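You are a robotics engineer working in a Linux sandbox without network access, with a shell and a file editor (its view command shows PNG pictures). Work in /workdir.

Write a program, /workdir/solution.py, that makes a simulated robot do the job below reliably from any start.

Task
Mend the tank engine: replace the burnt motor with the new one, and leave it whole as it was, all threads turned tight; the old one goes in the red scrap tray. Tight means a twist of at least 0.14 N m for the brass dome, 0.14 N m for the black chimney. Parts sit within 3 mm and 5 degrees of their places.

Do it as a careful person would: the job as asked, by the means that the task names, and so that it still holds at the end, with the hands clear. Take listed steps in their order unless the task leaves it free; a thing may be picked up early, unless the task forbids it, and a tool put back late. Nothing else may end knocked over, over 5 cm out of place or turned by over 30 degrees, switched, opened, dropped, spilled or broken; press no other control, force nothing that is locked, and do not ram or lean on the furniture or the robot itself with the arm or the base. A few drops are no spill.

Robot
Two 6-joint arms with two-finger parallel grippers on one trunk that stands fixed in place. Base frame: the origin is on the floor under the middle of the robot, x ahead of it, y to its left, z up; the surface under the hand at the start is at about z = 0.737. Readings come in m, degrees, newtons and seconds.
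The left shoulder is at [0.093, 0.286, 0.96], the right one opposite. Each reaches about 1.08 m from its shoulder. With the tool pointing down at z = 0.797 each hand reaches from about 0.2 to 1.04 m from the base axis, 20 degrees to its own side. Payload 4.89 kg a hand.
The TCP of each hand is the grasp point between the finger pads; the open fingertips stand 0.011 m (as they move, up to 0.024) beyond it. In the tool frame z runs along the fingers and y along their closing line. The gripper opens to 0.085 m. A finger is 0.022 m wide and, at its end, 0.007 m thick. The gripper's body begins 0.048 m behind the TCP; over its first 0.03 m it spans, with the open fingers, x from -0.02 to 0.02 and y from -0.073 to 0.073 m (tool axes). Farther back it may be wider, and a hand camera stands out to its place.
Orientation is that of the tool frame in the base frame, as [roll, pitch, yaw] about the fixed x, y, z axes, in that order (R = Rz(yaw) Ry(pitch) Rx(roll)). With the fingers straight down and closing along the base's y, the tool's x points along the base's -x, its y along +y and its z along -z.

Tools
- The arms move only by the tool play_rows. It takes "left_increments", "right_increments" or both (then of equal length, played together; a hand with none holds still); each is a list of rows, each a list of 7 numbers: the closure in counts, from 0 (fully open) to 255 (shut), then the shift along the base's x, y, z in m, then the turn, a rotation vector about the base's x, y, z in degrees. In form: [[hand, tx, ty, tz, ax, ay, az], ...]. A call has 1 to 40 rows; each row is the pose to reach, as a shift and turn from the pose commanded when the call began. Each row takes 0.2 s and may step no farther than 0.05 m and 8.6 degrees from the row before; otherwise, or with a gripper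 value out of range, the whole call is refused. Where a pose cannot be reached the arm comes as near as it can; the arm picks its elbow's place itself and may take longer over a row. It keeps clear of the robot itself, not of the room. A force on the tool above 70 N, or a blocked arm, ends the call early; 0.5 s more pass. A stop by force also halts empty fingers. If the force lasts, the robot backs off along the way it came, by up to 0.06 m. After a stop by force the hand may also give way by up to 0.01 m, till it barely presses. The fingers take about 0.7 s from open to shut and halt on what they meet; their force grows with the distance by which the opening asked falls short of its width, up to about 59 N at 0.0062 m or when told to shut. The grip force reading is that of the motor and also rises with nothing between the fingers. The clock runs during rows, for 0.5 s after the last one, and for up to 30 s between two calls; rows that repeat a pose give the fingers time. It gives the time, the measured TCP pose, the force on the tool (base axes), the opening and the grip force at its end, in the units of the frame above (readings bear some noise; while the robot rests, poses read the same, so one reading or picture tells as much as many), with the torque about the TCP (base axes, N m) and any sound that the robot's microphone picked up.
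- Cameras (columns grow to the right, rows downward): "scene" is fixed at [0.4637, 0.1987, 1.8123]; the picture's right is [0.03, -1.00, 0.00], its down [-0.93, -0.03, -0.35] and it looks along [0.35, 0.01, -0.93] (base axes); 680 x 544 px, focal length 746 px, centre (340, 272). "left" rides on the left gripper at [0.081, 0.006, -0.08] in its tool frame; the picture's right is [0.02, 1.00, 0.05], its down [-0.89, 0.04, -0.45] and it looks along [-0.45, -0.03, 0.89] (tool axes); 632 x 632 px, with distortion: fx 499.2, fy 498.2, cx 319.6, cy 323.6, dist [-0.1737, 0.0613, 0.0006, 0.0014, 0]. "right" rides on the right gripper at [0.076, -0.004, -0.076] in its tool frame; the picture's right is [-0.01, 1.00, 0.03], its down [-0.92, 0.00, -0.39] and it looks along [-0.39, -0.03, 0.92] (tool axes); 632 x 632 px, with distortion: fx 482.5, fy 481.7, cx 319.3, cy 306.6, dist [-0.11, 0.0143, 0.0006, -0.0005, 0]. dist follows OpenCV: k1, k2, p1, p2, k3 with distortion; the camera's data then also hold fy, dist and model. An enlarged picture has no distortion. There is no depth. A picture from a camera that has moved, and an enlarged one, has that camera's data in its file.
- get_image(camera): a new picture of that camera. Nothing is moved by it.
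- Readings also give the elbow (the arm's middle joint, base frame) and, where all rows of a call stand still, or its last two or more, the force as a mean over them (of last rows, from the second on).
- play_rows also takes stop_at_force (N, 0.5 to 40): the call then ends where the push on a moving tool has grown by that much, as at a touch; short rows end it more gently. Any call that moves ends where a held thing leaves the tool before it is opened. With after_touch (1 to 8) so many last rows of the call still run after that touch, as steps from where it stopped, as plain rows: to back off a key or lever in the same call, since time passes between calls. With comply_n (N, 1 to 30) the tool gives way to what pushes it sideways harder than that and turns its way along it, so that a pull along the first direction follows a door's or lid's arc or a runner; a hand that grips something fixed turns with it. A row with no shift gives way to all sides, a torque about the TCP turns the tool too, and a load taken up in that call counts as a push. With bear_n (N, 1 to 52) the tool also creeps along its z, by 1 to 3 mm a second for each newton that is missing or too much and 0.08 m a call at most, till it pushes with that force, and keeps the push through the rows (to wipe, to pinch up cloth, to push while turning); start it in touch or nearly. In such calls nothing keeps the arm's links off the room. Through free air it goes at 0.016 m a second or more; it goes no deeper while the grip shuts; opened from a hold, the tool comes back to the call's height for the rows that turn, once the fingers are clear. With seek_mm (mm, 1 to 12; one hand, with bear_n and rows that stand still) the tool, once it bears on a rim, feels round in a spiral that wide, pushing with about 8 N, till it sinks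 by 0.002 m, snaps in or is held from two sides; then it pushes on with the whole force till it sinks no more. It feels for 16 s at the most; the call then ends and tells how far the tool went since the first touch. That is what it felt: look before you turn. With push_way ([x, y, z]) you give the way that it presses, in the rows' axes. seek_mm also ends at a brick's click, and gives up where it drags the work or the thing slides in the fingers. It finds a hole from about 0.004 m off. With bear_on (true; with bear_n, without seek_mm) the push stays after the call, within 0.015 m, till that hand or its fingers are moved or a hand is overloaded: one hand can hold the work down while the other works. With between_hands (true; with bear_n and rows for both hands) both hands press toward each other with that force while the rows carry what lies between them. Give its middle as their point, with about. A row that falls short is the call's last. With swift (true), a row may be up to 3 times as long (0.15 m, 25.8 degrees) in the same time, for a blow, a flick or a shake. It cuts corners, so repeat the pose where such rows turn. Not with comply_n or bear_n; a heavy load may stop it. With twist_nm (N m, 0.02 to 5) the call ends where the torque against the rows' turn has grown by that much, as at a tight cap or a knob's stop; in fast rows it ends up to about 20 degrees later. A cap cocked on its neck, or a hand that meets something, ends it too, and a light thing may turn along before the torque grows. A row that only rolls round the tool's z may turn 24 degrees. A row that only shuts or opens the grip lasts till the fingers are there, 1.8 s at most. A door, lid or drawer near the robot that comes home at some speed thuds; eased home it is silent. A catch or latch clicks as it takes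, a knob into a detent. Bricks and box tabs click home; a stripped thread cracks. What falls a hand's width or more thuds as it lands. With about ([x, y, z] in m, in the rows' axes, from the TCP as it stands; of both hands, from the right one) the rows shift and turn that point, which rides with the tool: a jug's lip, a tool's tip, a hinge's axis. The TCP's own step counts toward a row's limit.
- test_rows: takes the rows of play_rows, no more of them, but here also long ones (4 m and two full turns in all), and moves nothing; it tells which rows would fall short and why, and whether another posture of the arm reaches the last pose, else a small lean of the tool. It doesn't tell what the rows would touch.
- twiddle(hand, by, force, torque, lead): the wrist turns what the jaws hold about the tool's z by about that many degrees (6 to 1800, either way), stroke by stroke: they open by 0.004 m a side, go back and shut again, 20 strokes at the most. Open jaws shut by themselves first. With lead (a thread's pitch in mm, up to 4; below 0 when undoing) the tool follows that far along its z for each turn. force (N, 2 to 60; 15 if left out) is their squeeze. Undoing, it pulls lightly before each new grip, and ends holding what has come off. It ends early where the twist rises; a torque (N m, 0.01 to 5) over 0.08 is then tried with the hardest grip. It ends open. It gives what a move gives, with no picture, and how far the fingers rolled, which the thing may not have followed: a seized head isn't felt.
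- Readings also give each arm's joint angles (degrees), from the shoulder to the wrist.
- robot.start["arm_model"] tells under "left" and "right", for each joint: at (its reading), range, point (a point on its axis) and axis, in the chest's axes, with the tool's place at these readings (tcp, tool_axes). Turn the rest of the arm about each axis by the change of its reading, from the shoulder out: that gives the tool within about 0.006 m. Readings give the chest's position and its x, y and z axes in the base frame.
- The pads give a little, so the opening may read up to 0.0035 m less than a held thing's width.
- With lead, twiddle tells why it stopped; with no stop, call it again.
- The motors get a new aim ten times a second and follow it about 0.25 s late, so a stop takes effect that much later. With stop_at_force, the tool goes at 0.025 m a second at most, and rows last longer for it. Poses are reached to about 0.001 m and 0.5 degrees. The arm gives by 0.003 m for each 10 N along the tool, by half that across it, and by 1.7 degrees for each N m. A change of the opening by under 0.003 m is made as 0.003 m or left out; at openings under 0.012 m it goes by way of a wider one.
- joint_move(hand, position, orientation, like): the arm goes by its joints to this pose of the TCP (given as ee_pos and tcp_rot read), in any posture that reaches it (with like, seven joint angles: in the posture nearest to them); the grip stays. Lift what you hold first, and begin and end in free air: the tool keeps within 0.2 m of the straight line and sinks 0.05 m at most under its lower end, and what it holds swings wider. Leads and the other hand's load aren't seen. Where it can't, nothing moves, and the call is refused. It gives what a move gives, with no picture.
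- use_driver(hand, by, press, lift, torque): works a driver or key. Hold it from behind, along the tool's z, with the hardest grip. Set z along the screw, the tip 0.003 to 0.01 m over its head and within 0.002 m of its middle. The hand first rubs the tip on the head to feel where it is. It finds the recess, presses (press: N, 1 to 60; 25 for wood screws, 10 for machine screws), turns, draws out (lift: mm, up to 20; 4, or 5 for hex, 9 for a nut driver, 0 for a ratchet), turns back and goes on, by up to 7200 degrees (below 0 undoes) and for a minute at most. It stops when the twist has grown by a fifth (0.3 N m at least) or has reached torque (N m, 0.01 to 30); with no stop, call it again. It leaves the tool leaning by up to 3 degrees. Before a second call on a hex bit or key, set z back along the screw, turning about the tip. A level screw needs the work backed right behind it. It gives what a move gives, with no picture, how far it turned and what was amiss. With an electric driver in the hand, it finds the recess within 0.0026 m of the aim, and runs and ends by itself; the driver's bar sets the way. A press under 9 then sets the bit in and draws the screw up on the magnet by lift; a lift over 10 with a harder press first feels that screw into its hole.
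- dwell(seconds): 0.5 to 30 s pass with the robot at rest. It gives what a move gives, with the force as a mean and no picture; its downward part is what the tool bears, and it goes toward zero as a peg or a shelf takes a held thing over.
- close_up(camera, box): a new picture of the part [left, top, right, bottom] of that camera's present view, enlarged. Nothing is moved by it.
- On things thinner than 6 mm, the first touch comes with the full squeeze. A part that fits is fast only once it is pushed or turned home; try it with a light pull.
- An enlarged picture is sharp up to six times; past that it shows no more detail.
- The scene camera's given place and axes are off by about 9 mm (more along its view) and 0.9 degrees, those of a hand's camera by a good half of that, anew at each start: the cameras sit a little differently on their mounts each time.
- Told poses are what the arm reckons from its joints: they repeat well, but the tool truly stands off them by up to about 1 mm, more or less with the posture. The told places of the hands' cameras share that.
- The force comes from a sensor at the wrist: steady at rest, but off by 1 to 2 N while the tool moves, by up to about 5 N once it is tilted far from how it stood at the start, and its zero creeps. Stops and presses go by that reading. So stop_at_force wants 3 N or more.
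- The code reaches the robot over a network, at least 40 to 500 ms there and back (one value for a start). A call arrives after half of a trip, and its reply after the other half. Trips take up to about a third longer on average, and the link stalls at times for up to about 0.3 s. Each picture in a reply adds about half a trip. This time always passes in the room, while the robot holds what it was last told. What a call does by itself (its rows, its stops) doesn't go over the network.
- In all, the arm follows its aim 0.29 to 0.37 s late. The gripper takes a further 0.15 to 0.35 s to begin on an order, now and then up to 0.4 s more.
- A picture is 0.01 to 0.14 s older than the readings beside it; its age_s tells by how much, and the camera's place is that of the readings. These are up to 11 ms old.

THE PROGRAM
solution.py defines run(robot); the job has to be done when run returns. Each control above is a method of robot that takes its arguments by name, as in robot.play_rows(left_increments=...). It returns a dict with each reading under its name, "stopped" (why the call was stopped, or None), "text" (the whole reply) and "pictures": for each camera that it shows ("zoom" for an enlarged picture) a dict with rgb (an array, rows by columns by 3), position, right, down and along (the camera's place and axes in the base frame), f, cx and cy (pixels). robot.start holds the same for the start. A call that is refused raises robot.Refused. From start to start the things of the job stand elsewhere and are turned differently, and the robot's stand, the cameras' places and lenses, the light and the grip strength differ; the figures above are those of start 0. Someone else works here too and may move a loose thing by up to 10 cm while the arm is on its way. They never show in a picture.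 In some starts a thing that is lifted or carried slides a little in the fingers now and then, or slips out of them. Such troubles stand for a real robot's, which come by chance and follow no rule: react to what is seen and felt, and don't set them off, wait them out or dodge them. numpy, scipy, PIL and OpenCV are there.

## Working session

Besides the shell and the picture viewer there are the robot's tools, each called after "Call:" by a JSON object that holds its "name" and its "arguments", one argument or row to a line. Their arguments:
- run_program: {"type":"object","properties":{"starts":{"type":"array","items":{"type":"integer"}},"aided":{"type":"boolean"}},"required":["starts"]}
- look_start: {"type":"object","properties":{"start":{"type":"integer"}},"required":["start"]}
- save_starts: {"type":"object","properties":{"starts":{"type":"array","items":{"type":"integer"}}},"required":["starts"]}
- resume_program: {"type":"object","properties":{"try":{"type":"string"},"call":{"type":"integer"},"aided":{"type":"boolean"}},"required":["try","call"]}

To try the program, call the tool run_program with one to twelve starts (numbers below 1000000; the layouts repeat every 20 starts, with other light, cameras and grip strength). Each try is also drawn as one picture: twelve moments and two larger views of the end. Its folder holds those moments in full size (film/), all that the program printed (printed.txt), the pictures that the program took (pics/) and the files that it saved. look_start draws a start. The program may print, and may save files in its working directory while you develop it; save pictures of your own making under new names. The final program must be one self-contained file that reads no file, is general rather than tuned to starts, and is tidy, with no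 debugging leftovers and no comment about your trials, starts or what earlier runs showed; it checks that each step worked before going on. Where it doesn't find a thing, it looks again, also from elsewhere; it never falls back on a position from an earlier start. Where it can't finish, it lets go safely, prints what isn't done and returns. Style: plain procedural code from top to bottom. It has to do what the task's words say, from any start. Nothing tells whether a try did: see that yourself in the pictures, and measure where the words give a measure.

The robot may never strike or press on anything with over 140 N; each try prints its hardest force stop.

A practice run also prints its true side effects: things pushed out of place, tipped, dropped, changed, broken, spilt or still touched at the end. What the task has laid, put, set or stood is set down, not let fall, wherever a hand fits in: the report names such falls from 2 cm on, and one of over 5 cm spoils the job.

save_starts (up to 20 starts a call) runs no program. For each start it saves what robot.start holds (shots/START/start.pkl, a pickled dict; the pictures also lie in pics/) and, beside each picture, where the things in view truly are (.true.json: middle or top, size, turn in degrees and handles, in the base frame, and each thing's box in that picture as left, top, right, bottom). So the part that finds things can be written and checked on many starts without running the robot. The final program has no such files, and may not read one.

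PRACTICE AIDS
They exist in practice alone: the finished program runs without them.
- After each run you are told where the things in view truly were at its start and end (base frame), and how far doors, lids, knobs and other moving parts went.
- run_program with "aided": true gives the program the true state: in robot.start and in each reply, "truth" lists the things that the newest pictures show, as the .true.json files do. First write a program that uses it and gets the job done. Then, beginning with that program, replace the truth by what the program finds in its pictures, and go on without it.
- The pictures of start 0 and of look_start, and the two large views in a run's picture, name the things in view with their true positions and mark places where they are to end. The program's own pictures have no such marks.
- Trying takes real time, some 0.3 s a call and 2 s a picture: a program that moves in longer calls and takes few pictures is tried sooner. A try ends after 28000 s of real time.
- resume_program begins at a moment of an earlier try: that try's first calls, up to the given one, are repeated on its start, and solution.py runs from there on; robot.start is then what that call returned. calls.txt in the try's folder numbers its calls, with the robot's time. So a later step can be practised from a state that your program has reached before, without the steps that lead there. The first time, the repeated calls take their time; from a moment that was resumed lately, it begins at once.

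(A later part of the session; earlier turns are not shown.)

```bash
cd /workdir && cat dev/h_sight.py dev/i_plan.py
```

```text
# ---------------------------------------------------------------- the cameras

def camera_pose(picture):
    axes = Rotation.from_matrix(np.transpose([picture["right"], picture["down"], picture["along"]]))
    return moved(frame(picture["position"]), turn=axes.as_rotvec(degrees=True))


def view_of(picture, camera):
    view = {"fy": picture["f"], "dist": np.zeros(5), **picture, "pose": camera_pose(picture), "screens": [],
            "smooth": cv2.GaussianBlur(picture["rgb"].astype(np.float32), (0, 0), 0.8)}
    if camera in HANDS:
        view["tool"] = view["pose"] @ inverse(state["told mount"][camera])
        view["pose"] = view["tool"] @ state["mount"][camera]
        view["opening"] = 1000 * float(reading(camera, "gripper_width"))
        view["screens"] = [(fingers_model(view["opening"]), inverse(state["mount"][camera]) @ scaled())]
    return view


def look(camera):
    return view_of(state["robot"].get_image(camera=camera)["pictures"][camera], camera)


def look_closely(hand, point, radius):
    lens = view_of(state["robot"].start["pictures"][hand], hand)
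    seen = carry(inverse(tool(hand) @ state["mount"][hand]), [point])
    size = np.array(lens["rgb"].shape[1::-1])
    half = int(np.clip(radius * lens["f"] / seen[0, 2], size.min() / 12, size.min() / 2))
    x, y = map(int, np.clip(pixels(lens, seen)[0], half, size - half))
    reply = state["robot"].close_up(camera=hand, box=[x - half, y - half, x + half, y + half])
    return view_of(reply["pictures"]["zoom"], hand)


def calibrate(hand):
    """Find how a hand's camera truly sits on it, from pictures of its own finger pads."""
    views = []
    for _ in range(3):
        for opening in (0.02, 0.06):
            set_jaws(hand, opening)
            views.append(look(hand))
        results = []
        for depth in (0, -0.014, 0.014):
            mount = state["told mount"][hand] @ frame([0, 0, depth])
            items = [(view, pads_model(view["opening"]), lambda n: inverse(mount @ nudge(n)) @ scaled(), [])
                     for view in views]
            numbers, shares = fit(items, [0.005, 0.005, 0.012, 0.5, 0.5, 0.5], 0.012)
            results.append((np.mean(shares), mount @ nudge(numbers)))
        share, state["mount"][hand] = max(results, key=lambda result: result[0])
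        if share > 0.72:
            return
        glide(hand, moved(tool(hand), [-0.05, 0, 0], 40 * UP))
    raise RuntimeError("the %s camera does not show the fingers clearly" % hand)


# ---------------------------------------------------------------- keeping track of things

def seat(name):
    """A part's place in the engine's frame."""
    return frame(carry(scaled(state["scale"]), PARTS[name]["seat"]), -90 if name in NUTS else 0)


def off_seat(name, pose):
    return inverse(places["engine"] @ seat(name)) @ pose


def on_engine(name, pose):
    return length(off_seat(name, pose)[:2, 3]) < 0.012 and off_seat(name, pose)[2, 2] > 0.95


def fitted_parts():
    return [name for name in PARTS if name in places and name != held.get("name") and on_engine(name, places[name])]


def model_of(name):
    """A thing's model; the engine's takes in the parts that are on it."""
    if name != "engine":
        return MODELS[name]
    parts = fitted_parts() if name in places else ["boiler", *NUTS]
    return assembly((MODELS[name], np.eye(4)), *[(MODELS[part], frame(PARTS[part]["seat"])) for part in parts])


def places_with(name, pose):
    """All places as they are with one thing at this pose; the engine takes its parts along."""
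    riders = fitted_parts() if name == "engine" else []
    return {**places, **{part: pose @ inverse(places[name]) @ places[part] for part in riders}, name: pose}


def in_the_way(name, pose):
    """The (model, pose) pairs that may hide a thing that has this pose."""
    return [(MODELS[thing], place) for thing, place in places_with(name, pose).items()
            if thing not in (name, "bench", "tray")]


def best_match(view, name, starts):
    """The pose at which a thing matches a view best, sought from (pose, slack) pairs; and that match."""
    sized = name != "tray" and "engine" in places
    model = MODELS[name] if sized else model_of(name)
    best_pose, best = None, 0.0
    for start, slack in starts:
        pose, _, match = refine([view], model, start, slack if sized else UNSIZED, in_the_way(name, start))
        if match > best + (0.15 if name == "engine" else 0.03):
            best_pose, best = pose, match
    return best_pose, best


def sight(view, name, *guesses):
    """Note where a thing is in a view, if it is near a guess or near its last place."""
    guesses, in_hand = guesses or [places[name]], name == held.get("name")
    starts = [(guesses[0], CLOSE)] + [(guess, LEVEL) for guess in guesses]
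    starts += [(moved(guesses[0], shift), LEVEL) for shift in ring(0.004, 0, count=4)[1:]]
    starts += [(guess, ROUGH) for guess in guesses]
    starts += [(view["tool"] @ frame(pitch=swing) @ inverse(held["grasp"]), ROUGH)
               for swing in (-10, 10, -20, 20, -30, 30) if in_hand]
    pose, match = best_match(view, name, starts)
    if match < GOOD_MATCH[name]:
        return False
    if in_hand:
        held["grasp"] = inverse(pose) @ view["tool"]
    places.update(places_with(name, pose))
    return True


def inspect(hand, name):
    """Look at a thing from where the hand is; tell whether it is there."""
    large, fitted = name in ("engine", "tray", *LONG_PARTS), name in fitted_parts()
    view = look(hand) if large or fitted else None
    if fitted:
        sight(view, "engine")
    if not large:
        view = look_closely(hand, carry(places[name], 0.014 * UP), 0.042)
    return sight(view, name)


def rests(name):
    """The ways in which a thing may rest, the usual one first: attitudes, and a height from the deck."""
    yaws = np.arange(0, 180 if name in ("bar", "tray") else 360, 7.5)
    upright = [frame(yaw=180)] if name in NUTS else [frame(yaw=yaw) for yaw in yaws]
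    if name not in PARTS:
        return [(upright, 0 if name == "engine" else -0.055)]
    if name in NUTS:
        fallen = [frame(yaw=yaw, pitch=92) for yaw in yaws] + [frame(pitch=180)]
    else:
        fallen = [frame(yaw=yaw, roll=roll) for roll in ((90, -90, 180) if name == "boiler" else [90]) for yaw in yaws]
    return [(attitudes, height) for height in (-0.055, 0) for attitudes in (upright, fallen)]


def candidates(view, name, spot, radius, attitudes, height):
    """Where near a spot a view seems to show a thing, leaving out the drawings on the leaflet."""
    if "bench" not in places:
        return search(view, model_of(name), attitudes, np.r_[spot, TABLE_HEIGHT + 0.063], radius)
    poses = search(view, model_of(name), attitudes, np.r_[spot, places["bench"][2, 3] + height], radius)
    offsets = [(inverse(places["bench"]) @ pose)[1, 3] for pose in poses]
    low, high = (-0.05, 0.05) if name in PARTS and height == 0 else (-1, 0.19)
    return [pose for pose, offset in zip(poses, offsets) if low < offset < high]


def clusters(poses, radius):
    """The poses in groups that lie together, in the order given."""
    groups = []
    while poses:
        near = [length((pose - poses[0])[:2, 3]) < radius for pose in poses]
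        groups.append([pose for pose, is_near in zip(poses, near) if is_near])
        poses = [pose for pose, is_near in zip(poses, near) if not is_near]
    return groups


def spots_to_search(name, near):
    """Where a thing was last, where the scene camera seems to show it, then all over the table."""
    yield from near
    for hand in HANDS:
        retire(hand)
    for group in clusters(candidates(look("scene"), name, (0.72, 0), 0.6, *rests(name)[0]), 0.1)[:3]:
        yield group[0][:2, 3]
    table = grid((0.8, 0.55), np.linspace(-0.56, 0.56, 5), [0])[:, :2]
    yield from sorted(table, key=lambda spot: length(spot - [*near, (0.8, 0)][0]))


def find(name, *near):
    """Search for a thing from above until a hand's camera shows it clearly."""
    for spot in spots_to_search(name, near):
        hand = nearest_hand(spot)
        travel(hand, aloft(hand, hand_down([max(spot[0] - 0.06, 0.36), spot[1], TABLE_HEIGHT + 0.315], 180)))
        if hand != held.get("hand"):
            set_jaws(hand, FULL_OPENING)
        view = look(hand)
        guesses = [places[name]] if name in places else []
        for rest in rests(name):
            guesses += candidates(view, name, spot, 0.22, *rest)[:6]
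        matches = [best_match(view, name, [(guess, LEVEL)]) for guess in guesses]
        poses = [pose for pose, match in sorted(matches, key=lambda pair: -pair[1]) if match > 0.5]
        for group in clusters(poses, 0.03)[:3]:
            if name in PARTS:
                view = look_closely(hand, group[0][:3, 3], 0.11 if name in LONG_PARTS else 0.05)
            if sight(view, name, *group):
                return
    raise RuntimeError("the %s was not found" % name)


def views_around(pose):
    """Views of the engine from its side, from behind and from the front."""
    hand, views = nearest_hand(pose[:2, 3]), []
    state["opening"][hand] = FULL_OPENING
    for yaw in (-170, -10, -90):
        travel(hand, aloft(hand, hand_down(pose[:3, 3], heading(pose) + yaw)))
        views.append(look(hand))
    return views[::-1]


def survey_engine():
    """Find the engine and measure its size and height."""
    for _ in range(3):
        find("engine")
        guess = places.pop("engine")
        slack = (0.012, 0.012, 0.5, 3, 0.03, 0)
        pose, state["scale"], match = refine(views_around(guess), model_of("engine"), guess, slack)
        if match > GOOD_MATCH["engine"]:
            places.update({name: pose @ seat(name) for name in PARTS if name != "new motor"})
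            places.update(engine=pose, bench=frame(pose[:3, 3], heading(pose)))
            state["safe height"] = pose[2, 3] + 0.135
            return
        state["scale"] = 1.0
    raise RuntimeError("the engine could not be measured")


def check_engine():
    """Measure anew how the engine stands, since a twist or a push can rock it on its rails."""
    guess, slack = places["engine"], (0.004, 0.003, 2, 2, 0, 0)
    pose, _, match = refine(views_around(guess), MODELS["engine"], guess, slack, in_the_way("engine", guess))
    if match > GOOD_MATCH["engine"]:
        places.update(places_with("engine", pose))
        state["twisted"] = False
    else:
        find("engine", guess[:2, 3])


# ---------------------------------------------------------------- choosing grips and spots

def outline(name, pose):
    return carry(pose @ scaled(state["scale"]), MODELS[name]["points"])


def is_clear(points, margin, *without):
    """Whether the points keep a margin (mm, sideways) from all known things but these."""
    margin = np.array([margin, margin, 0.5])
    for name in set(places) - set(without):
        local = carry(inverse(places[name] @ scaled(state["scale"])), points)
        solids = KEEP_OUT if name == "bench" else [MODELS[name]["points"][s] for s in MODELS[name]["solids"]]
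        for solid in solids:
            if np.all((local > np.min(solid, 0) - margin) & (local < np.max(solid, 0) + margin), axis=1).any():
                return False
    return True


def grasps(name):
    """The tool's poses in a part's frame with the widths gripped, the straight ones first."""
    part = PARTS[name]
    ways = [(yaw, 0, part["width"]) for yaw in ((0, 180, 45, -45, 90, -90) if name in NUTS else (0, 180))]
    ways += [(yaw, -5.5, 50) for yaw in (90, -90) if "motor" in name]
    for pitch in (0, 15, -15, 35, -35, 55, -55, 125, -125, 145, -145):
        for yaw, x, width in ways:
            x, height, width = state["scale"] * np.array([x, part["height"], width])
            tips = hand_down([0, 0, (fingertip(width) - 7) / 1000], 0)
            yield frame([x / 1000, 0, height / 1000], yaw, pitch) @ tips, width / 1000


def just_off(name, wrist):
    """The tool's pose drawn back along the fingers till they are off the part."""
    return wrist @ frame([0, 0, -0.04 if name == "boiler" else -0.028])


def stand_off(hand, name, wrist):
    """The tool's pose drawn back till the camera sees all of the part."""
    return within_reach(hand, just_off(name, wrist) @ frame([0, 0, -0.036]))


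def grips(name, gap):
    """All ways to hold a part, with the fingers opening by gap more than its width."""
    first = nearest_hand(places["engine"][:2, 3])
    return [{"name": name, "hand": hand, "grasp": grasp, "width": width, "gap": gap}
            for grasp, width in grasps(name) for hand in (first, other(first))]


def workable(grip, pose, anchor=None):
    """Whether the hand can have this grip on a part at this pose; a grip it has gets more leeway."""
    name, wrist = grip["name"], pose @ grip["grasp"]
    depth, margin, spare = (0.015, 1, 2) if grip is held else (0.002, 200 * grip["gap"], 550 * grip["gap"])
    lean, rise = (14, PARTS[name]["way"][-1][2] / 1000 + 0.008) if on_engine(name, pose) else (65, 0.04)
    if angle_between(wrist[:3, 2], -UP) > lean - spare / 4:
        return False
    points = carry(wrist @ scaled(), hand_points(1000 * (grip["width"] + grip["gap"])))
    return (abs(wrist[2, 1]) < 0.45 and points[:, 2].min() > outline(name, pose)[:, 2].min() - depth
            and is_clear(points, margin, name, "tray" if anchor == "tray" else name)
            and can_reach(grip["hand"], wrist, just_off(name, wrist), moved(wrist, rise * UP), spare=spare))


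def serves(grip, options):
    return any(workable(grip, places[anchor] @ pose, anchor) for anchor, pose in options)


def free_spots(name, pitch=0):
    """Poses on the board and the table in front of the engine at which a part can wait."""
    if name in LONG_PARTS:
        spots = np.vstack([grid((-10, -200, 180), [y], [-63]) for y in (-215, -305)])
    else:
        xs = (-42, 45, -130, 135, -215, 220)
        spots = np.vstack([grid(xs, [-92], [-50]), grid(xs, (-180, -260), [-63])])
    hand = nearest_hand(places["tray" if name == "burnt motor" else "engine"][:2, 3])
    body = grid(*np.linspace(MODELS[name]["points"].min(0), MODELS[name]["points"].max(0), 6).T)
    for spot in carry(scaled(state["scale"]), spots):
        for yaw in heading(seat(name)) + np.array([0, -90, 90, 180]):
            pose = places["bench"] @ frame(spot, yaw)
            if (is_clear(carry(pose @ scaled(state["scale"]), body), 35, name)
                    and can_reach(hand, pose @ hand_down(0.1 * UP, 0))):
                yield frame(spot - UP * outline(name, frame(pitch=pitch))[:, 2].min(), yaw, pitch)


def final_poses(name, anchor):
    if anchor == "engine":
        yaws = (0, 60, -60) if name in NUTS else (0, 180) if name == "bar" else (0,)
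        return [seat(name) @ frame(yaw=yaw) for yaw in yaws]
    yaws = heading(places["bench"]) - heading(places["tray"]) + np.array([0, -45, 45, -90, 90, -135, 135, 180])
    return [frame(0.004 * UP, yaw) @ frame([0.005, 0, 0]) for yaw in yaws]


def goals(name, anchor):
    """Lists of (anchor, pose in its frame) for a part: its goal, spots that lead there, any spots."""
    options = [] if anchor == "bench" else [(anchor, pose) for pose in final_poses(name, anchor)]
    yield options
    onward = [grip for grip in grips(name, GAPS[0]) if serves(grip, options)]
    spots = [("bench", pose) for pose in free_spots(name)]
    yield [spot for spot in spots if any(serves(grip, [spot]) for grip in onward)]
    yield spots
    if name in NUTS:
        yield [("bench", pose) for pitch in (90, -90) for pose in free_spots(name, pitch)]


def choose_grip(name, anchor):
    """A grip that can take a part from where it is to its goal, or else nearer to it; None if none can."""
    for gap in GAPS:
        possible = [grip for grip in grips(name, gap) if workable(grip, places[name])]
        for options in goals(name, anchor):
            for grip in possible:
                if serves(grip, options):
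                    return grip
    return None
```

```bash
cd /workdir && cat dev/j_task.py dev/z_log.py dev/z_slip.py mk.sh dev/summ.py tmp/ed.py
```

```text
# ---------------------------------------------------------------- the two nuts

def roll(hand, angle, lead=0.0, pace=23.5, **limits):
    """Roll the tool about the stud, anticlockwise from above, rising by lead for each turn."""
    axis, state["twisted"] = places["engine"][:3, 2], True
    angles = np.linspace(0, angle, int(abs(angle) / pace) + 2)
    return play(hand, [row(hand, axis * lead * a / 360, axis * a) for a in angles], **limits)


def wind_up(grip, angle, rise):
    """Roll the open fingers round a nut and centre them on its stud, rise above its seat."""
    hand, home = grip["hand"], places["engine"] @ seat(grip["name"])
    state["opening"][hand] = grip["width"] + 0.013
    roll(hand, angle)
    height = next(grasps(grip["name"]))[0][2, 3] + rise
    settle(hand, home @ hand_down(height * UP, heading(inverse(home) @ tool(hand))))


def comes_off(hand):
    """Pull lightly at a nut; draw it off its stud if it is free."""
    before, height = reading(hand, "force")[2], tool(hand)[2, 3]
    play(hand, [row(hand, 0.0015 * UP)] * 3)
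    if reading(hand, "force")[2] - before < -2:
        slide(hand, -0.0015 * UP)
    elif slide(hand, 0.01 * UP, 0.002, stop_at_force=3):
        slide(hand, (height - tool(hand)[2, 3]) * UP)
    else:
        return True
    return False


def unscrew(grip):
    hand, total = grip["hand"], 0.0
    state["tight"].discard(grip["name"])
    for _ in range(10):
        wind_up(grip, -wrist_room(hand)[0], min(total, 1300) / 360 * THREAD_PITCH)
        stroke = wrist_room(hand)[1] - 20
        state["opening"][hand] = grip["width"] - SQUEEZE
        roll(hand, stroke, THREAD_PITCH)
        total += stroke
        if not jaws_full(hand) or total > 900 and comes_off(hand):
            return
    set_jaws(hand, grip["width"] + grip["gap"])
    raise RuntimeError("the %s does not come off its stud" % grip["name"])


def tighten(grip):
    """Turn a nut on in small steps; tell whether it got tight. One reading alone is not trusted."""
    hand, twists = grip["hand"], np.array([])
    wind_up(grip, max(0.0, 60 - wrist_room(hand)[0]), 0.0)
    play(hand, [row(hand)] * 3)
    unloaded = reading(hand, "moment")[2]
    set_jaws(hand, grip["width"] - SQUEEZE)
    for _ in range(20):
        play(hand, [row(hand, turn=-2 * UP)] * 2)
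        twists = np.append(twists, reading(hand, "moment")[2] - unloaded)
        if np.sum(twists > 1.55 * TIGHT) >= 3 or np.sum(twists > 1.25 * TIGHT) >= 9:
            return True
    return False


def screw_down(grip):
    """Run a nut down its stud and tighten it; tell whether it went all the way and is tight."""
    hand, total = grip["hand"], 0.0
    for _ in range(8):
        wind_up(grip, wrist_room(hand)[1], max(1100 - total, 0) / 360 * THREAD_PITCH)
        stroke = wrist_room(hand)[0]
        state["opening"][hand] = grip["width"] - 0.003
        play(hand, [row(hand), row(hand), row(hand, -0.0006 * UP)])
        stopped = roll(hand, -stroke, THREAD_PITCH, 20 if total + stroke < 800 else 9, twist_nm=0.08)
        total += stroke - wrist_room(hand)[0]
        if stopped and tighten(grip):
            return total > 500
    return False


# ---------------------------------------------------------------- taking and putting

def jaws_full(hand):
    return reading(hand, "gripper_width") > state["opening"][hand] + 0.003


def let_go():
    hand, name, opening = held["hand"], held["name"], held["width"] + held["gap"]
    held.clear()
    set_jaws(hand, opening)
    glide(hand, just_off(name, tool(hand)), stand_off(hand, name, tool(hand)), pace=0.02)


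def still_held():
    """Tell whether the part is still in the fingers; if it has slipped out, find it again."""
    if held and not jaws_full(held["hand"]):
        name, here = held["name"], tool(held["hand"])[:2, 3]
        places[name] = held["from"]
        held.clear()
        find(name, here, places[name][:2, 3] + [0.08, 0])
    return bool(held)


def confirm(hand, name):
    """Look at a thing from where the hand is, else search for it; tell whether it has stayed put."""
    if inspect(hand, name):
        return True
    here, opening, before = tool(hand), state["opening"][hand], places[name]
    find(name, before[:2, 3])
    if length((places[name] - before)[:3, 3]) > 0.005:
        return False
    state["opening"][hand] = opening
    travel(hand, here)
    return True


def reach_for(grip):
    """Put the open fingers round a part; tell whether it was where expected and they got there."""
    hand, name = grip["hand"], grip["name"]
    state["opening"][hand] = grip["width"] + grip["gap"]
    travel(hand, stand_off(hand, name, places[name] @ grip["grasp"]))
    if not confirm(hand, name) or not can_reach(hand, places[name] @ grip["grasp"]):
        return False
    wrist = places[name] @ grip["grasp"]
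    settle(hand, just_off(name, wrist))
    if slide_to(hand, wrist, 0.005, stop_at_force=5):
        slide(hand, -0.0015 * wrist[:3, 2])
    if length((wrist - tool(hand))[:3, 3]) > 0.009:
        slide(hand, -0.04 * wrist[:3, 2])
        return False
    grip["grasp"] = inverse(places[name]) @ tool(hand)
    return True


def lift_out():
    """Draw the held part out of its seat; if it catches, put it back and let go."""
    hand, start = held["hand"], tool(held["hand"])
    for point in np.array(PARTS[held["name"]]["way"]) / 1000:
        if slide_to(hand, moved(start, places["engine"][:3, :3] @ point), 0.005, stop_at_force=7):
            if jaws_full(hand):
                slide_to(hand, start, 0.004, stop_at_force=10)
                let_go()
            return


def take(grip):
    """Grip a part, unscrew it if need be, and lift it; tell whether it is in the hand."""
    hand, name = grip["hand"], grip["name"]
    if not reach_for(grip):
        return False
    fitted = name in fitted_parts()
    if fitted and name in NUTS:
        unscrew(grip)
    else:
        set_jaws(hand, grip["width"] - SQUEEZE)
    held.update(grip, **{"from": places[name]})
    if fitted:
        lift_out()
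    else:
        slide(hand, 0.03 * UP, 0.01)
    return still_held()


def insert(pose):
    """Feel the held part into its seat on the engine; tell whether it got there."""
    hand, name = held["hand"], held["name"]
    way_in = np.array([*PARTS[name]["way"][::-1], (0, 0, -3)]) / 1000

    def wrist(shift):
        return places["engine"] @ moved(pose, shift) @ held["grasp"]

    for offset in np.array([(0, 0, 0), (0, 0, 0), (1, 0, 0), (-1, 0, 0), (0, 1, 0), (0, -1, 0)]) / 1000:
        travel(hand, wrist(way_in[0] + 0.008 * UP))
        seen = still_held() and inspect(hand, "engine") and inspect(hand, name)
        if not seen or not workable(held, places["engine"] @ pose):
            return False
        settle(hand, wrist(way_in[0] + offset))
        for point in way_in[1:]:
            pace = 0.002 if length((wrist(point) - tool(hand))[:3, 3]) < 0.025 else 0.004
            if not jaws_full(hand) or slide_to(hand, wrist(point + offset), pace, stop_at_force=4):
                break
        if not still_held():
            return False
        if off_seat(name, places[name])[2, 3] < (0.0048 if name in NUTS else 0.002):
            return True
        slide_to(hand, wrist(way_in[0] + offset), 0.01)
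    return False


def set_down(pose, tolerance):
    """Lower the held part till it touches; tell whether that was at most so much above this pose."""
    hand, wrist = held["hand"], pose @ held["grasp"]
    travel(hand, moved(wrist, 0.04 * UP))
    if jaws_full(hand):
        slide(hand, -0.06 * UP, 0.004, stop_at_force=4)
    if not still_held():
        return False
    if (tool(hand) - wrist)[2, 3] < tolerance:
        return True
    slide(hand, 0.02 * UP, 0.01)
    return False


def carry_over(anchor, pose):
    """Carry the held part over a pose in an anchor's frame; tell whether it can go down there."""
    hand = held["hand"]
    for _ in range(3):
        if not (still_held() and workable(held, places[anchor] @ pose, anchor)):
            return False
        travel(hand, aloft(hand, places[anchor] @ pose @ held["grasp"]))
        if still_held() and (anchor == "bench" or confirm(hand, anchor)):
            return True
    return False


def put(anchor):
    """Set the held part down at its goal, or else on a free spot, let go and look at it."""
    hand, name, tolerance = held["hand"], held["name"], 0.0
    for where, pose in (option for options in goals(name, anchor) for option in options):
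        if carry_over(where, pose):
            tolerance += 0.01 * (where != "engine")
            if insert(pose) if where == "engine" else set_down(places[where] @ pose, tolerance):
                if where == "engine" and name in NUTS:
                    held["grasp"] = next(grasps(name))[0]
                    if screw_down(held):
                        state["tight"].add(name)
                let_go()
                confirm(hand, name)
        if not held:
            return
    raise RuntimeError("there is no place to put the %s" % name)


def is_at(name, anchor):
    if anchor == "bench":
        return places[name][2, 2] > 0.9 and is_clear(outline(name, places[name]), 15, name)
    if anchor == "tray":
        return np.all(np.abs(carry(inverse(places["tray"]), outline(name, places[name]))) < [0.062, 0.05, 0.04])
    miss = off_seat(name, places[name])
    if name in NUTS:
        return name in state["tight"] and length(miss[:3, 3]) < 0.006
    ahead = abs(miss[0, 0]) if name == "bar" else miss[0, 0]
    return ahead > 0.998 and length(miss[:3, 3]) < 0.0027 and angle_between(miss[:3, 2], UP) < 3.5


def make_room(name):
    """Move the nearest loose part away from one that no hand can get at, and look at that again."""
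    loose = [part for part in PARTS if part not in (name, *fitted_parts()) and not is_at(part, "tray")]
    if loose:
        grip = choose_grip(min(loose, key=lambda part: length((places[part] - places[name])[:2, 3])), "bench")
        if grip and take(grip):
            put("bench")
    find(name, places[name][:2, 3])


def bring(name, anchor):
    """Move a part to the bench, the tray or its seat on the engine, and see that it is there."""
    for attempt in range(9):
        if attempt or state["twisted"]:
            check_engine()
        grip = choose_grip(name, anchor)
        if grip is None:
            make_room(name)
        elif take(grip):
            put(anchor)
            if is_at(name, anchor):
                break
    if not is_at(name, anchor):
        raise RuntimeError("the %s did not get to the %s" % (name, anchor))


# ---------------------------------------------------------------- the job

STEPS = [("dome", "bench"), ("chimney", "bench"), ("boiler", "bench"), ("bar", "bench"),
         ("burnt motor", "tray"), ("new motor", "engine"),
         ("bar", "engine"), ("boiler", "engine"), ("dome", "engine"), ("chimney", "engine")]


def clear_hands():
    """Set down whatever is still held and take both hands away."""
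    if held:
        try:
            put("bench")
        except (RuntimeError, state["robot"].Refused) as trouble:
            print("While clearing the hands: %s." % trouble)
    if held:
        slide(held["hand"], -0.3 * UP, 0.008, stop_at_force=4)
        let_go()
    for hand in HANDS:
        retire(hand)


def run(robot):
    for record in (state, places, held):
        record.clear()
    state.update({"robot": robot, "readings": robot.start, "opening": dict.fromkeys(HANDS, FULL_OPENING),
                  "scale": 1.0, "safe height": TABLE_HEIGHT + 0.22, "tight": set(), "twisted": False})
    state["told mount"] = {hand: inverse(tool(hand)) @ camera_pose(robot.start["pictures"][hand]) for hand in HANDS}
    state["mount"] = dict(state["told mount"])
    steps = list(STEPS)
    try:
        for hand in HANDS:
            calibrate(hand)
        survey_engine()
        find("tray")
        find("new motor")
        while steps:
            bring(*steps[0])
            steps.pop(0)
        print("The engine is mended, both nuts are tight and the burnt motor is in the scrap tray.")
    except (RuntimeError, robot.Refused) as trouble:
        print("Stopped: %s. Not done: %s." % (trouble, ", ".join("%s to the %s" % step for step in steps)))
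    clear_hands()


# ================= development logging (not part of the final program)
import pickle, traceback, time as _time
_OUT = open("out.txt", "w"); _VIEWS = []; _CALLS = []; _TR = {}
_TRUE = {"dome": "brass dome", "chimney": "black chimney", "boiler": "saddle tank boiler", "bar": "brass clamp bar", "burnt motor": "burnt motor", "new motor": "new motor", "engine": "tank engine chassis", "tray": "red scrap tray"}
def _log(*a): _OUT.write("%6.1f " % state["readings"]["clock"] + " ".join(map(str, a)) + "\n"); _OUT.flush()
def _fp(P): return "None" if P is None else "(%.1f %.1f %.1f | yaw %.1f tilt %.1f)" % (*(P[:3, 3] * 1000), heading(P), angle_between(P[:3, 2], UP))
def _wrap(name, after=None, before=None):
    f = globals()[name]
    def g(*a, **k):
        if before: before(*a, **k)
        r = f(*a, **k)
        if after: after(r, *a, **k)
        return r
    globals()[name] = g
def _seen(v, cam, *a):
    v["n"] = len(_VIEWS)
    _VIEWS.append(dict(view={k: x for k, x in v.items() if k not in ("rgb", "smooth", "screens")}, cam=cam, places=dict(places), held=dict(held), state={k: (dict(x) if isinstance(x, dict) else x) for k, x in state.items() if k not in ("robot", "readings")},
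                       readings={k: x for k, x in state["readings"].items() if k not in ("pictures", "text", "truth", "arm_model")}, fits=[]))
_wrap("look", _seen); _wrap("look_closely", _seen)
def _bm(r, view, name, starts):
    guesses=[starts[0][0]]
    _VIEWS[view["n"]]["fits"].append((name, guesses[0], r[0], r[1]))
    _log("    v%d %s match %.2f" % (view["n"], name, r[1]), _fp(r[0]), "d", _fp(None if r[0] is None else inverse(guesses[0]) @ r[0]), "HELD" if name == held.get("name") else "")
_wrap("best_match", _bm)
def _pl(r, hand, rows, **k):
    x = state["readings"]
    ex = [l for l in x["text"].split("\n") if not l.startswith(("left_", "right_", "chest", "clock", "left joints", "right joints")) and "as much as was asked" not in l]
    _CALLS.append(dict({q: v for q, v in x.items() if q not in ("pictures", "text")}, hand=hand, rows=rows, limits=k))
    if ex: _log("      TEXT", hand, k, reading(hand, "force"), " / ".join(ex)[:220])
_wrap("play", _pl)
_wrap("bring", None, lambda *a: _log("BRING", a))
_wrap("find", lambda r, *a: _log("  FOUND", a[0], _fp(inverse(places.get("bench", np.eye(4))) @ places[a[0]])), lambda *a: _log("  FIND", a))
_wrap("choose_grip", lambda r, *a: _log("  grip", r["hand"], _fp(r["grasp"] @ FINGERS_DOWN), r["gap"]) if r else _log("Error no grip"))
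_wrap("take", lambda r, *a: _log("  take", r))
_wrap("insert", lambda r, p: _log("  lower engine", r, held and "short %.1f" % (1000 * off_seat(held["name"], places[held["name"]])[2, 3])))
_wrap("set_down", lambda r, p, t: _log("  lower down", _fp(inverse(places["bench"]) @ p), r, held and "short %.1f" % (1000 * (places[held["name"]] - p)[2, 3])))
_wrap("is_at", lambda r, n, a: _log("  is_at", n, a, r, _fp(off_seat(n, places[n])) if a == "engine" else _fp(inverse(places[a]) @ places[n])))
_wrap("calibrate", lambda r, h: _log("calibrated", h, _fp(inverse(state["told mount"][h]) @ state["mount"][h])))
_wrap("check_engine", lambda r: _log("checked", _fp(inverse(places["bench"]) @ places["engine"]), state["twisted"]))
_wrap("tighten", lambda r, g: _log("  tighten", r))
_wrap("survey_engine", lambda r: _log("surveyed", _fp(places["engine"]), state["scale"]))
_wrap("roll", lambda r, h, a, lead=0, *x, **k: lead and _log("      roll %.0f" % a, r, "room %.0f" % wrist_room(h)[0], reading(h, "force"), reading(h, "moment"), reading(h, "gripper_width")))
_wrap("comes_off", lambda r, h: _log("      comes_off", r))
_wrap("screw_down", lambda r, g: _log("  screwed", r, [round(c[g["hand"] + "_moment"][2], 2) for c in _CALLS[-14:]]))
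_run = run
def run(robot):
    t = _time.process_time()
    try: _run(robot)
    except Exception: _log(traceback.format_exc()); print(traceback.format_exc()[-600:])
    finally:
        _log("END cpu %.0f views %d calls %d" % (_time.process_time() - t, len(_VIEWS), len(_CALLS)))
        pickle.dump(_VIEWS, open("log.pkl", "wb")); pickle.dump(_CALLS, open("calls.pkl", "wb"))

_rng = np.random.default_rng(); _arm = {"t": None, "steps": None}
_take0, _play0, _bring0 = take, play, bring
def bring(name, anchor):
    if _arm["steps"] is None: _arm["steps"] = [STEPS[k] for k in _rng.choice(10, 4, replace=False)]
    _arm["t"] = _rng.uniform(0.5, 5.5) if (name, anchor) in _arm["steps"] else None
    _arm["t0"] = None
    return _bring0(name, anchor)
def play(hand, rows, **k):
    if held and _arm["t"] is not None:
        if _arm["t0"] is None: _arm["t0"] = state["readings"]["clock"]
        n = max(0, int((_arm["t0"] + _arm["t"] - state["readings"]["clock"]) / 0.2))
        if n < len(rows):
            _log("Error SLIP", held["name"], "%.1f" % _arm["t"]); _arm["t"] = None
            c = int(255 * (1 - (held["width"] + 0.012) / 0.085))
            _play0(hand, rows[:n] + [[c] + r[1:] for r in rows[n:n + 3]]); _play0(hand, [[c, 0, 0, 0, 0, 0, 0]] * 2); _play0(hand, [row(hand)])
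            return True
    return _play0(hand, rows, **k)
cd /workdir; cat dev/a_head.py dev/b_geom.py dev/c_arm.py dev/d_shape.py dev/e_models.py dev/f_fit.py dev/g_search.py dev/h_sight.py dev/i_plan.py dev/j_task.py > dev/clean.py
cat dev/clean.py "$@" > solution.py; python -m py_compile solution.py; wc -l dev/clean.py
import sys,glob,re
for R in sorted(glob.glob('runs/%s*'%sys.argv[1]),key=lambda r:int(r.split('start')[-1].split('_')[0])):
    L=[re.sub(' +',' ',l.replace(' | yaw','').replace(' tilt ',' t')).strip() for l in open(R+'/out.txt')]
    out=[];finding=False;nf=0;tw=[];seat=[];cur='';sl=[]
    for l in L:
        w=l.split()
        if 'BRING' in l: cur=l.split("'")[1][:5]+'>'+l.split("'")[3][:3]
        elif 'FIND' in l:
            finding=True;nf+=1;t0=float(w[0])
        elif 'FOUND' in l:
            finding=False
            if nf>3 or float(w[0])-t0>20: out.append(l+' %.0fs m%s'%(float(w[0])-t0,m))
        elif ' match ' in l:
            m=float(l.split('match ')[1].split()[0])
            if not finding:
                d=[float(x.strip('t')) for x in l.split(' d (')[1].split(')')[0].split()] if ' d (' in l else [9]*5
                if m<(0.68 if 'boiler' in l else 0.8) or (max(map(abs,d[:3]))>4 and 'HELD' not in l) or d[4]>3: out.append(cur+' '+re.sub(r'\(.*?\) d','d',l))
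                elif max(map(abs,d[:3]))>2.5 and 'HELD' in l: sl.append(cur)
        elif 'take False' in l or ('lower' in l and 'False' in l) or ('is_at' in l and 'False' in l and abs(float(l.split('(')[1].split()[1]))<60): out.append(cur+' '+l)
        elif 'is_at' in l and 'engine' in l: v=[float(x) for x in l.split('(')[1].split()[:3]]; seat.append('%.1f'%sum(x*x for x in v)**.5)
        elif 'screwed' in l:
            tw.append(l.split(', ')[-1][:-1])
            if 'False' in l: out.append(l)
        elif 'TEXT' in l and 'torque grew' not in l: out.append(cur+' '+l[:200])
        elif 'Error' in l or 'tighten False' in l: out.append(l)
        elif 'checked' in l and (float(l.split(' t')[1].split(')')[0])>0.6 or 'True' in l): out.append(l)
    print(R[5:],L[-1].split()[0],'twist',' '.join(tw),'seat',' '.join(x for i,x in enumerate(seat) if i==0 or x!=seat[i-1]),'slid' if sl else '',' '.join(sl))
    for o in out[:int(sys.argv[2]) if len(sys.argv)>2 else 12]: print('     ',o)
def sub(f,a,b):
    s=open('/workdir/dev/'+f).read(); assert s.count(a)==1,(f,a,s.count(a)); open('/workdir/dev/'+f,'w').write(s.replace(a,b))
```

```bash
cd /workdir && sed -n '/SLIP dome/,$p' runs/017_start51/out.txt | cut -c1-230 | head -120
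```

```text
  96.2 Error SLIP dome 1.7
 100.4   FIND ('dome', array([ 0.6923, -0.1457]), array([ 0.78914647, -0.14812841]))
 106.3     v16 dome match 0.25 (706.0 -145.3 852.0 | yaw 172.9 tilt 0.1) d (3.5 -2.5 -5.4 | yaw 0.0 tilt 0.0) 
 106.3     v16 dome match 0.40 (516.0 -107.3 750.3 | yaw 179.9 tilt 0.0) d (0.8 0.6 -0.3 | yaw -0.1 tilt 0.0) 
 106.3     v16 dome match 0.49 (519.4 -103.4 752.4 | yaw 179.9 tilt 0.0) d (-1.1 1.2 1.8 | yaw -0.1 tilt 0.0) 
 106.3     v16 dome match 0.00 None d None 
 106.3     v16 dome match 0.66 (715.9 -25.4 752.0 | yaw 179.8 tilt 0.0) d (-1.1 1.2 1.4 | yaw -0.2 tilt 0.0) 
 106.3     v16 dome match 0.41 (546.7 -346.3 750.8 | yaw -180.0 tilt 0.0) d (1.6 -0.4 0.1 | yaw 0.0 tilt 0.0) 
 106.3     v16 dome match 0.00 None d None 
 106.3     v16 dome match 0.00 None d None 
 106.3     v16 dome match 0.64 (508.8 -106.0 763.7 | yaw 172.7 tilt 92.0) d (0.0 0.7 1.0 | yaw 0.3 tilt 0.0) 
 106.3     v16 dome match 0.57 (518.2 -97.7 761.6 | yaw 88.7 tilt 92.0) d (2.2 -0.1 0.1 | yaw 0.0 tilt 0.0) 
 106.3     v16 dome match 0.00 None d None 
 106.3     v16 dome match 0.76 (688.5 -256.9 764.2 | yaw 43.5 tilt 92.0) d (-0.4 0.6 -0.3 | yaw 0.1 tilt 0.0) 
 106.3     v16 dome match 0.62 (680.8 -268.4 763.7 | yaw 89.3 tilt 92.0) d (0.1 -1.0 -0.3 | yaw 0.0 tilt 0.0) 
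 106.3     v16 dome match 0.00 None d None 
 106.3     v16 dome match 0.71 (693.3 -45.6 805.8 | yaw 179.6 tilt 0.0) d (-1.0 0.4 0.2 | yaw -0.4 tilt 0.0) 
 106.3     v16 dome match 0.69 (694.0 -44.9 803.8 | yaw 179.9 tilt 0.0) d (1.3 -0.3 -1.8 | yaw -0.1 tilt 0.0) 
 106.3     v16 dome match 0.46 (650.7 -252.9 803.6 | yaw -179.6 tilt 0.0) d (-1.9 -2.3 -2.0 | yaw 0.4 tilt 0.0) 
 106.3     v16 dome match 0.00 None d None 
 106.3     v16 dome match 0.52 (696.5 -55.2 818.9 | yaw -44.9 tilt 92.0) d (-0.2 -0.2 0.6 | yaw -0.0 tilt 0.0) 
 106.3     v16 dome match 0.55 (698.1 -53.8 819.3 | yaw -30.6 tilt 92.0) d (-0.5 -0.2 0.4 | yaw -0.2 tilt 0.0) 
 106.3     v16 dome match 0.56 (662.1 -247.1 818.7 | yaw 86.7 tilt 92.0) d (0.1 -0.1 0.9 | yaw -0.1 tilt 0.0) 
 106.3     v16 dome match 0.58 (669.8 -237.8 818.8 | yaw 42.3 tilt 92.0) d (-0.0 0.4 0.4 | yaw 0.1 tilt 0.0) 
 106.3     v17 dome match 0.48 (662.5 -246.7 820.4 | yaw 84.9 tilt 101.6) d (-56.6 -25.5 9.1 | yaw -7.5 tilt 44.4) 
 106.3     v18 dome match 0.54 (694.8 -44.6 801.5 | yaw 179.1 tilt 0.0) d (-1.5 -1.0 -4.3 | yaw -0.4 tilt 0.0) 
 106.3     v19 dome match 0.46 (714.8 -27.6 754.3 | yaw 179.8 tilt 3.5) d (1.1 2.2 2.3 | yaw -0.0 tilt 3.5) 
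 111.6     v20 dome match 0.14 (713.3 -148.6 860.3 | yaw 173.1 tilt 0.1) d (-4.1 0.0 2.9 | yaw 0.2 tilt 0.0) 
 111.6     v20 dome match 0.00 None d None 
 111.6     v20 dome match 0.45 (894.2 -76.8 749.2 | yaw 179.9 tilt 0.0) d (-0.0 2.2 -1.4 | yaw -0.1 tilt 0.0) 
 111.6     v20 dome match 0.38 (907.7 4.2 749.6 | yaw 180.0 tilt 0.0) d (-0.0 0.7 -1.1 | yaw -0.0 tilt 0.0) 
 111.6     v20 dome match 0.30 (867.2 -183.4 751.0 | yaw -180.0 tilt 0.0) d (-0.1 -0.7 0.3 | yaw 0.0 tilt 0.0) 
 111.6     v20 dome match 0.43 (672.2 -280.7 751.2 | yaw 179.8 tilt 0.0) d (-1.6 0.6 0.5 | yaw -0.2 tilt 0.0) 
 111.6     v20 dome match 0.29 (864.1 -201.9 750.6 | yaw 179.9 tilt 0.0) d (0.0 -0.2 -0.1 | yaw -0.1 tilt 0.0) 
 111.6     v20 dome match 0.00 None d None 
 111.6     v20 dome match 0.00 None d None 
 111.6     v20 dome match 0.56 (686.0 -281.9 764.1 | yaw -6.2 tilt 92.0) d (-0.3 0.3 -0.4 | yaw -0.0 tilt 0.0) 
 111.6     v20 dome match 0.44 (687.1 -283.2 764.1 | yaw -9.5 tilt 92.0) d (-0.2 -0.7 -2.9 | yaw -0.2 tilt 0.0) 
 111.6     v20 dome match 0.00 None d None 
 111.6     v20 dome match 0.44 (924.2 71.2 764.5 | yaw 104.2 tilt 92.0) d (-0.6 0.5 -1.8 | yaw 0.0 tilt 0.0) 
 111.6     v20 dome match 0.00 None d None 
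 111.6     v20 dome match 0.00 None d None 
 111.6     v20 dome match 0.00 None d None 
 111.6     v20 dome match 0.00 None d None 
 111.6     v20 dome match 0.00 None d None 
 111.6     v20 dome match 0.00 None d None 
 111.6     v20 dome match 0.00 None d None 
 111.6     v20 dome match 0.00 None d None 
 111.6     v20 dome match 0.67 (684.0 -260.3 818.5 | yaw -1.7 tilt 92.0) d (0.3 -0.4 0.1 | yaw 0.1 tilt 0.0) 
 111.6     v20 dome match 0.64 (684.0 -261.5 818.5 | yaw -9.2 tilt 92.0) d (0.3 -0.7 0.2 | yaw 0.1 tilt 0.0) 
 111.6     v21 dome match 0.56 (683.7 -261.0 818.7 | yaw -41.2 tilt 90.3) d (-0.2 0.7 0.3 | yaw 0.2 tilt 6.8) 
 121.5     v23 dome match 0.35 (710.3 -147.7 859.1 | yaw 172.8 tilt 0.1) d (-1.1 -0.5 1.7 | yaw 0.0 tilt 0.0) 
 121.5     v23 dome match 0.68 (516.9 -106.0 751.4 | yaw 179.8 tilt 0.0) d (-0.9 -0.5 0.8 | yaw -0.2 tilt 0.0) 
 121.5     v23 dome match 0.66 (712.3 -24.1 752.7 | yaw -179.9 tilt 0.0) d (0.2 -1.4 2.0 | yaw 0.1 tilt 0.0) 
 121.5     v23 dome match 0.27 (662.0 -271.1 748.3 | yaw -180.0 tilt 0.0) d (1.0 -0.4 -2.4 | yaw 0.0 tilt 0.0) 
 121.5     v23 dome match 0.00 None d None 
 121.5     v23 dome match 0.00 None d None 
 121.5     v23 dome match 0.37 (592.4 29.1 749.6 | yaw 180.0 tilt 0.0) d (0.1 0.9 -1.1 | yaw -0.0 tilt 0.0) 
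 121.5     v23 dome match 0.94 (505.3 -105.8 762.3 | yaw 178.8 tilt 92.0) d (1.5 0.7 1.4 | yaw 0.0 tilt 0.0) 
 121.5     v23 dome match 0.77 (505.2 -104.7 762.7 | yaw -179.2 tilt 92.0) d (1.0 0.5 1.2 | yaw -0.3 tilt 0.0) 
 121.5     v23 dome match 0.76 (716.9 -43.4 764.1 | yaw -78.4 tilt 92.0) d (-0.3 0.1 0.1 | yaw 0.1 tilt 0.0) 
 121.5     v23 dome match 0.62 (718.9 -42.4 763.5 | yaw -69.4 tilt 92.0) d (0.3 -0.2 -0.5 | yaw 0.1 tilt 0.0) 
 121.5     v23 dome match 0.68 (711.7 -15.1 764.9 | yaw 99.2 tilt 92.0) d (-1.1 0.9 -1.4 | yaw -0.1 tilt 0.0) 
 121.5     v23 dome match 0.68 (714.8 -18.5 764.4 | yaw 82.9 tilt 92.0) d (-0.6 0.9 0.4 | yaw -0.0 tilt 0.0) 
 121.5     v23 dome match 0.50 (675.7 -44.0 805.0 | yaw 179.9 tilt 0.0) d (-0.7 2.0 -0.7 | yaw -0.1 tilt 0.0) 
 121.5     v23 dome match 0.30 (677.1 -145.1 807.4 | yaw -180.0 tilt 0.0) d (-0.6 -0.4 1.8 | yaw 0.0 tilt 0.0) 
 121.5     v23 dome match 0.00 None d None 
 121.5     v23 dome match 0.69 (675.8 -54.5 819.1 | yaw -75.1 tilt 92.0) d (-0.3 0.8 -0.4 | yaw 0.0 tilt 0.0) 
 121.5     v23 dome match 0.59 (692.0 -30.8 819.3 | yaw 97.5 tilt 92.0) d (-0.5 0.4 0.8 | yaw 0.0 tilt 0.0) 
 121.5     v23 dome match 0.00 None d None 
 121.5     v23 dome match 0.00 None d None 
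 121.5     v23 dome match 0.49 (691.7 -30.1 819.2 | yaw 105.1 tilt 92.0) d (-0.4 0.2 0.1 | yaw -0.0 tilt 0.0) 
 121.5     v23 dome match 0.00 None d None 
 121.5     v24 dome match 0.73 (506.5 -106.0 759.9 | yaw 171.1 tilt 92.2) d (2.3 -0.2 1.3 | yaw 0.3 tilt 0.2) 
 121.5   FOUND dome (-55.5 -206.6 -45.8 | yaw -91.4 tilt 92.2)
 121.5   is_at dome bench False (-55.5 -206.6 -45.8 | yaw -91.4 tilt 92.2)
 135.2 checked (0.1 0.2 0.3 | yaw 0.2 tilt 0.1) False
 135.2   grip right (-14.1 0.0 21.6 | yaw 0.0 tilt 55.0) 0.02
 142.6       TEXT right {} [-3.7 -0.5  3.2] stops so far: 1, the hardest at 70 N / stopped in row 28 (right hand): the force on the tool passed its limit at 70 N (the readings are from after the stop); the commanded pose is now th
 142.6     v28 dome match 0.97 (508.1 -104.9 757.0 | yaw -174.3 tilt 95.0) d (2.8 1.1 1.7 | yaw -0.8 tilt 3.0) 
 145.1       TEXT right {} [-2.9 -0.2  5.4] stops so far: 2, the hardest at 87 N / stopped in row 5 (right hand): the force on the tool passed its limit at 87 N (the readings are from after the stop); the commanded pose is now the
 146.3       TEXT right {} [-1.6 -0.1  1.1] stops so far: 3, the hardest at 109 N / stopped in row 4 (right hand): the force on the tool passed its limit at 109 N (the readings are from after the stop); the commanded pose is now t
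 147.2       TEXT right {'stop_at_force': 5} [-0.9 -0.5  0.3] stops so far: 3, the hardest at 109 N
 148.1       TEXT right {} [-2.6  1.3  2.5] stops so far: 3, the hardest at 109 N
 149.2       TEXT right {} [-0.7 -0.4  0.3] stops so far: 3, the hardest at 109 N
 149.2   take False
 156.8       TEXT right {} [ 0.1  0.3 -0.1] stops so far: 3, the hardest at 109 N
 162.0       TEXT right {} [ 0.7 -0.2 -0.4] stops so far: 3, the hardest at 109 N
 165.1       TEXT right {} [ 0.2  0.1 -0.3] stops so far: 3, the hardest at 109 N
 165.1   FIND ('engine', array([ 0.70435576, -0.18815167]))
 167.2       TEXT right {} [ 0.2 -0.2 -0.1] stops so far: 3, the hardest at 109 N
 168.0       TEXT right {} [ 0.3 -0.2  0.2] stops so far: 3, the hardest at 109 N
 168.0     v32 engine match 0.51 (707.9 -187.3 806.1 | yaw -97.5 tilt 0.1) d (-1.3 3.4 0.2 | yaw -0.2 tilt 0.0) 
 168.0     v32 engine match 0.32 (575.1 -114.9 802.5 | yaw 81.8 tilt 0.0) d (3.6 -1.4 -3.6 | yaw -0.7 tilt 0.0) 
 168.0     v32 engine match 0.38 (568.9 -152.3 801.7 | yaw -97.3 tilt 0.0) d (-1.4 4.2 -4.5 | yaw 0.2 tilt 0.0) 
 168.0     v32 engine match 0.41 (890.0 -103.3 806.3 | yaw 79.4 tilt 0.1) d (-7.1 1.3 0.2 | yaw -3.1 tilt 0.1) 
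 168.0     v32 engine match 0.36 (856.5 -289.4 810.2 | yaw -97.7 tilt 0.0) d (1.0 -0.6 4.1 | yaw 7.3 tilt 0.0) 
 168.0     v32 engine match 0.28 (858.3 -299.6 803.0 | yaw -101.0 tilt 0.1) d (1.9 1.6 -3.2 | yaw 4.0 tilt 0.1) 
 168.0     v32 engine match 0.28 (879.8 -95.8 809.4 | yaw 87.4 tilt 0.0) d (0.6 -0.7 3.3 | yaw -2.6 tilt 0.0) 
 168.0     v32 engine match 0.51 (707.9 -187.2 806.1 | yaw -97.5 tilt 0.1) d (-0.1 0.0 -0.1 | yaw -0.0 tilt 0.0) 
 176.1       TEXT right {} [ 0.7 -0.2 -0.4] stops so far: 3, the hardest at 109 N
 181.3       TEXT right {} [ 0.4 -0.2 -0.1] stops so far: 3, the hardest at 109 N
 182.2       TEXT right {} [ 0.3 -0.1 -0.1] stops so far: 3, the hardest at 109 N
 182.2     v34 engine match 0.28 (706.6 -188.9 805.3 | yaw -99.9 tilt 0.1) d (0.5 2.4 -0.7 | yaw -2.6 tilt 0.0) 
 182.2     v34 engine match 0.31 (564.2 -109.4 808.9 | yaw 70.6 tilt 0.1) d (4.4 -0.3 2.7 | yaw -4.4 tilt 0.1) 
 182.2     v34 engine match 0.38 (537.1 -182.3 802.4 | yaw -104.1 tilt 0.1) d (-1.3 0.2 -3.8 | yaw 0.9 tilt 0.1) 
 182.2     v34 engine match 0.33 (816.7 60.6 807.7 | yaw -158.1 tilt 0.0) d (-0.3 0.7 1.5 | yaw -0.6 tilt 0.0) 
 182.2     v34 engine match 0.21 (811.0 53.6 805.6 | yaw -157.2 tilt 0.0) d (0.2 -1.4 -0.5 | yaw 0.3 tilt 0.0) 
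 182.2     v34 engine match 0.35 (763.0 -243.3 805.5 | yaw 162.0 tilt 0.0) d (-0.2 3.1 -0.7 | yaw -3.0 tilt 0.0) 
 182.2     v34 engine match 0.31 (818.7 -302.0 811.5 | yaw -108.0 tilt 0.0) d (-0.5 2.6 5.4 | yaw 4.5 tilt 0.0) 
 189.3       TEXT right {} [ 0.3 -0.3 -0.4] stops so far: 3, the hardest at 109 N
 190.2       TEXT right {} [ 0.4  0.  -0.3] stops so far: 3, the hardest at 109 N
 190.2     v35 engine match 0.56 (702.3 -189.9 806.4 | yaw -97.7 tilt 0.2) d (2.0 -1.8 0.4 | yaw -0.4 tilt 0.1) 
 190.2     v35 engine match 0.00 None d None 
 190.2     v35 engine match 0.59 (702.3 -189.9 806.4 | yaw -97.6 tilt 0.3) d (0.0 -0.0 -0.0 | yaw 0.0 tilt 0.1) 
 198.4       TEXT right {} [ 0.4  0.  -0.9] stops so far: 3, the hardest at 109 N
 202.5       TEXT left {} [ 0.3 -0.3 -0.1] stops so far: 3, the hardest at 109 N
 204.2       TEXT left {} [0.1 0.2 0.4] stops so far: 3, the hardest at 109 N
 204.2     v36 engine match 0.00 None d None 
 204.2     v36 engine match 0.29 (930.0 162.9 804.0 | yaw -7.9 tilt 0.3) d (0.7 -3.0 -2.1 | yaw -0.4 tilt 0.3) 
```

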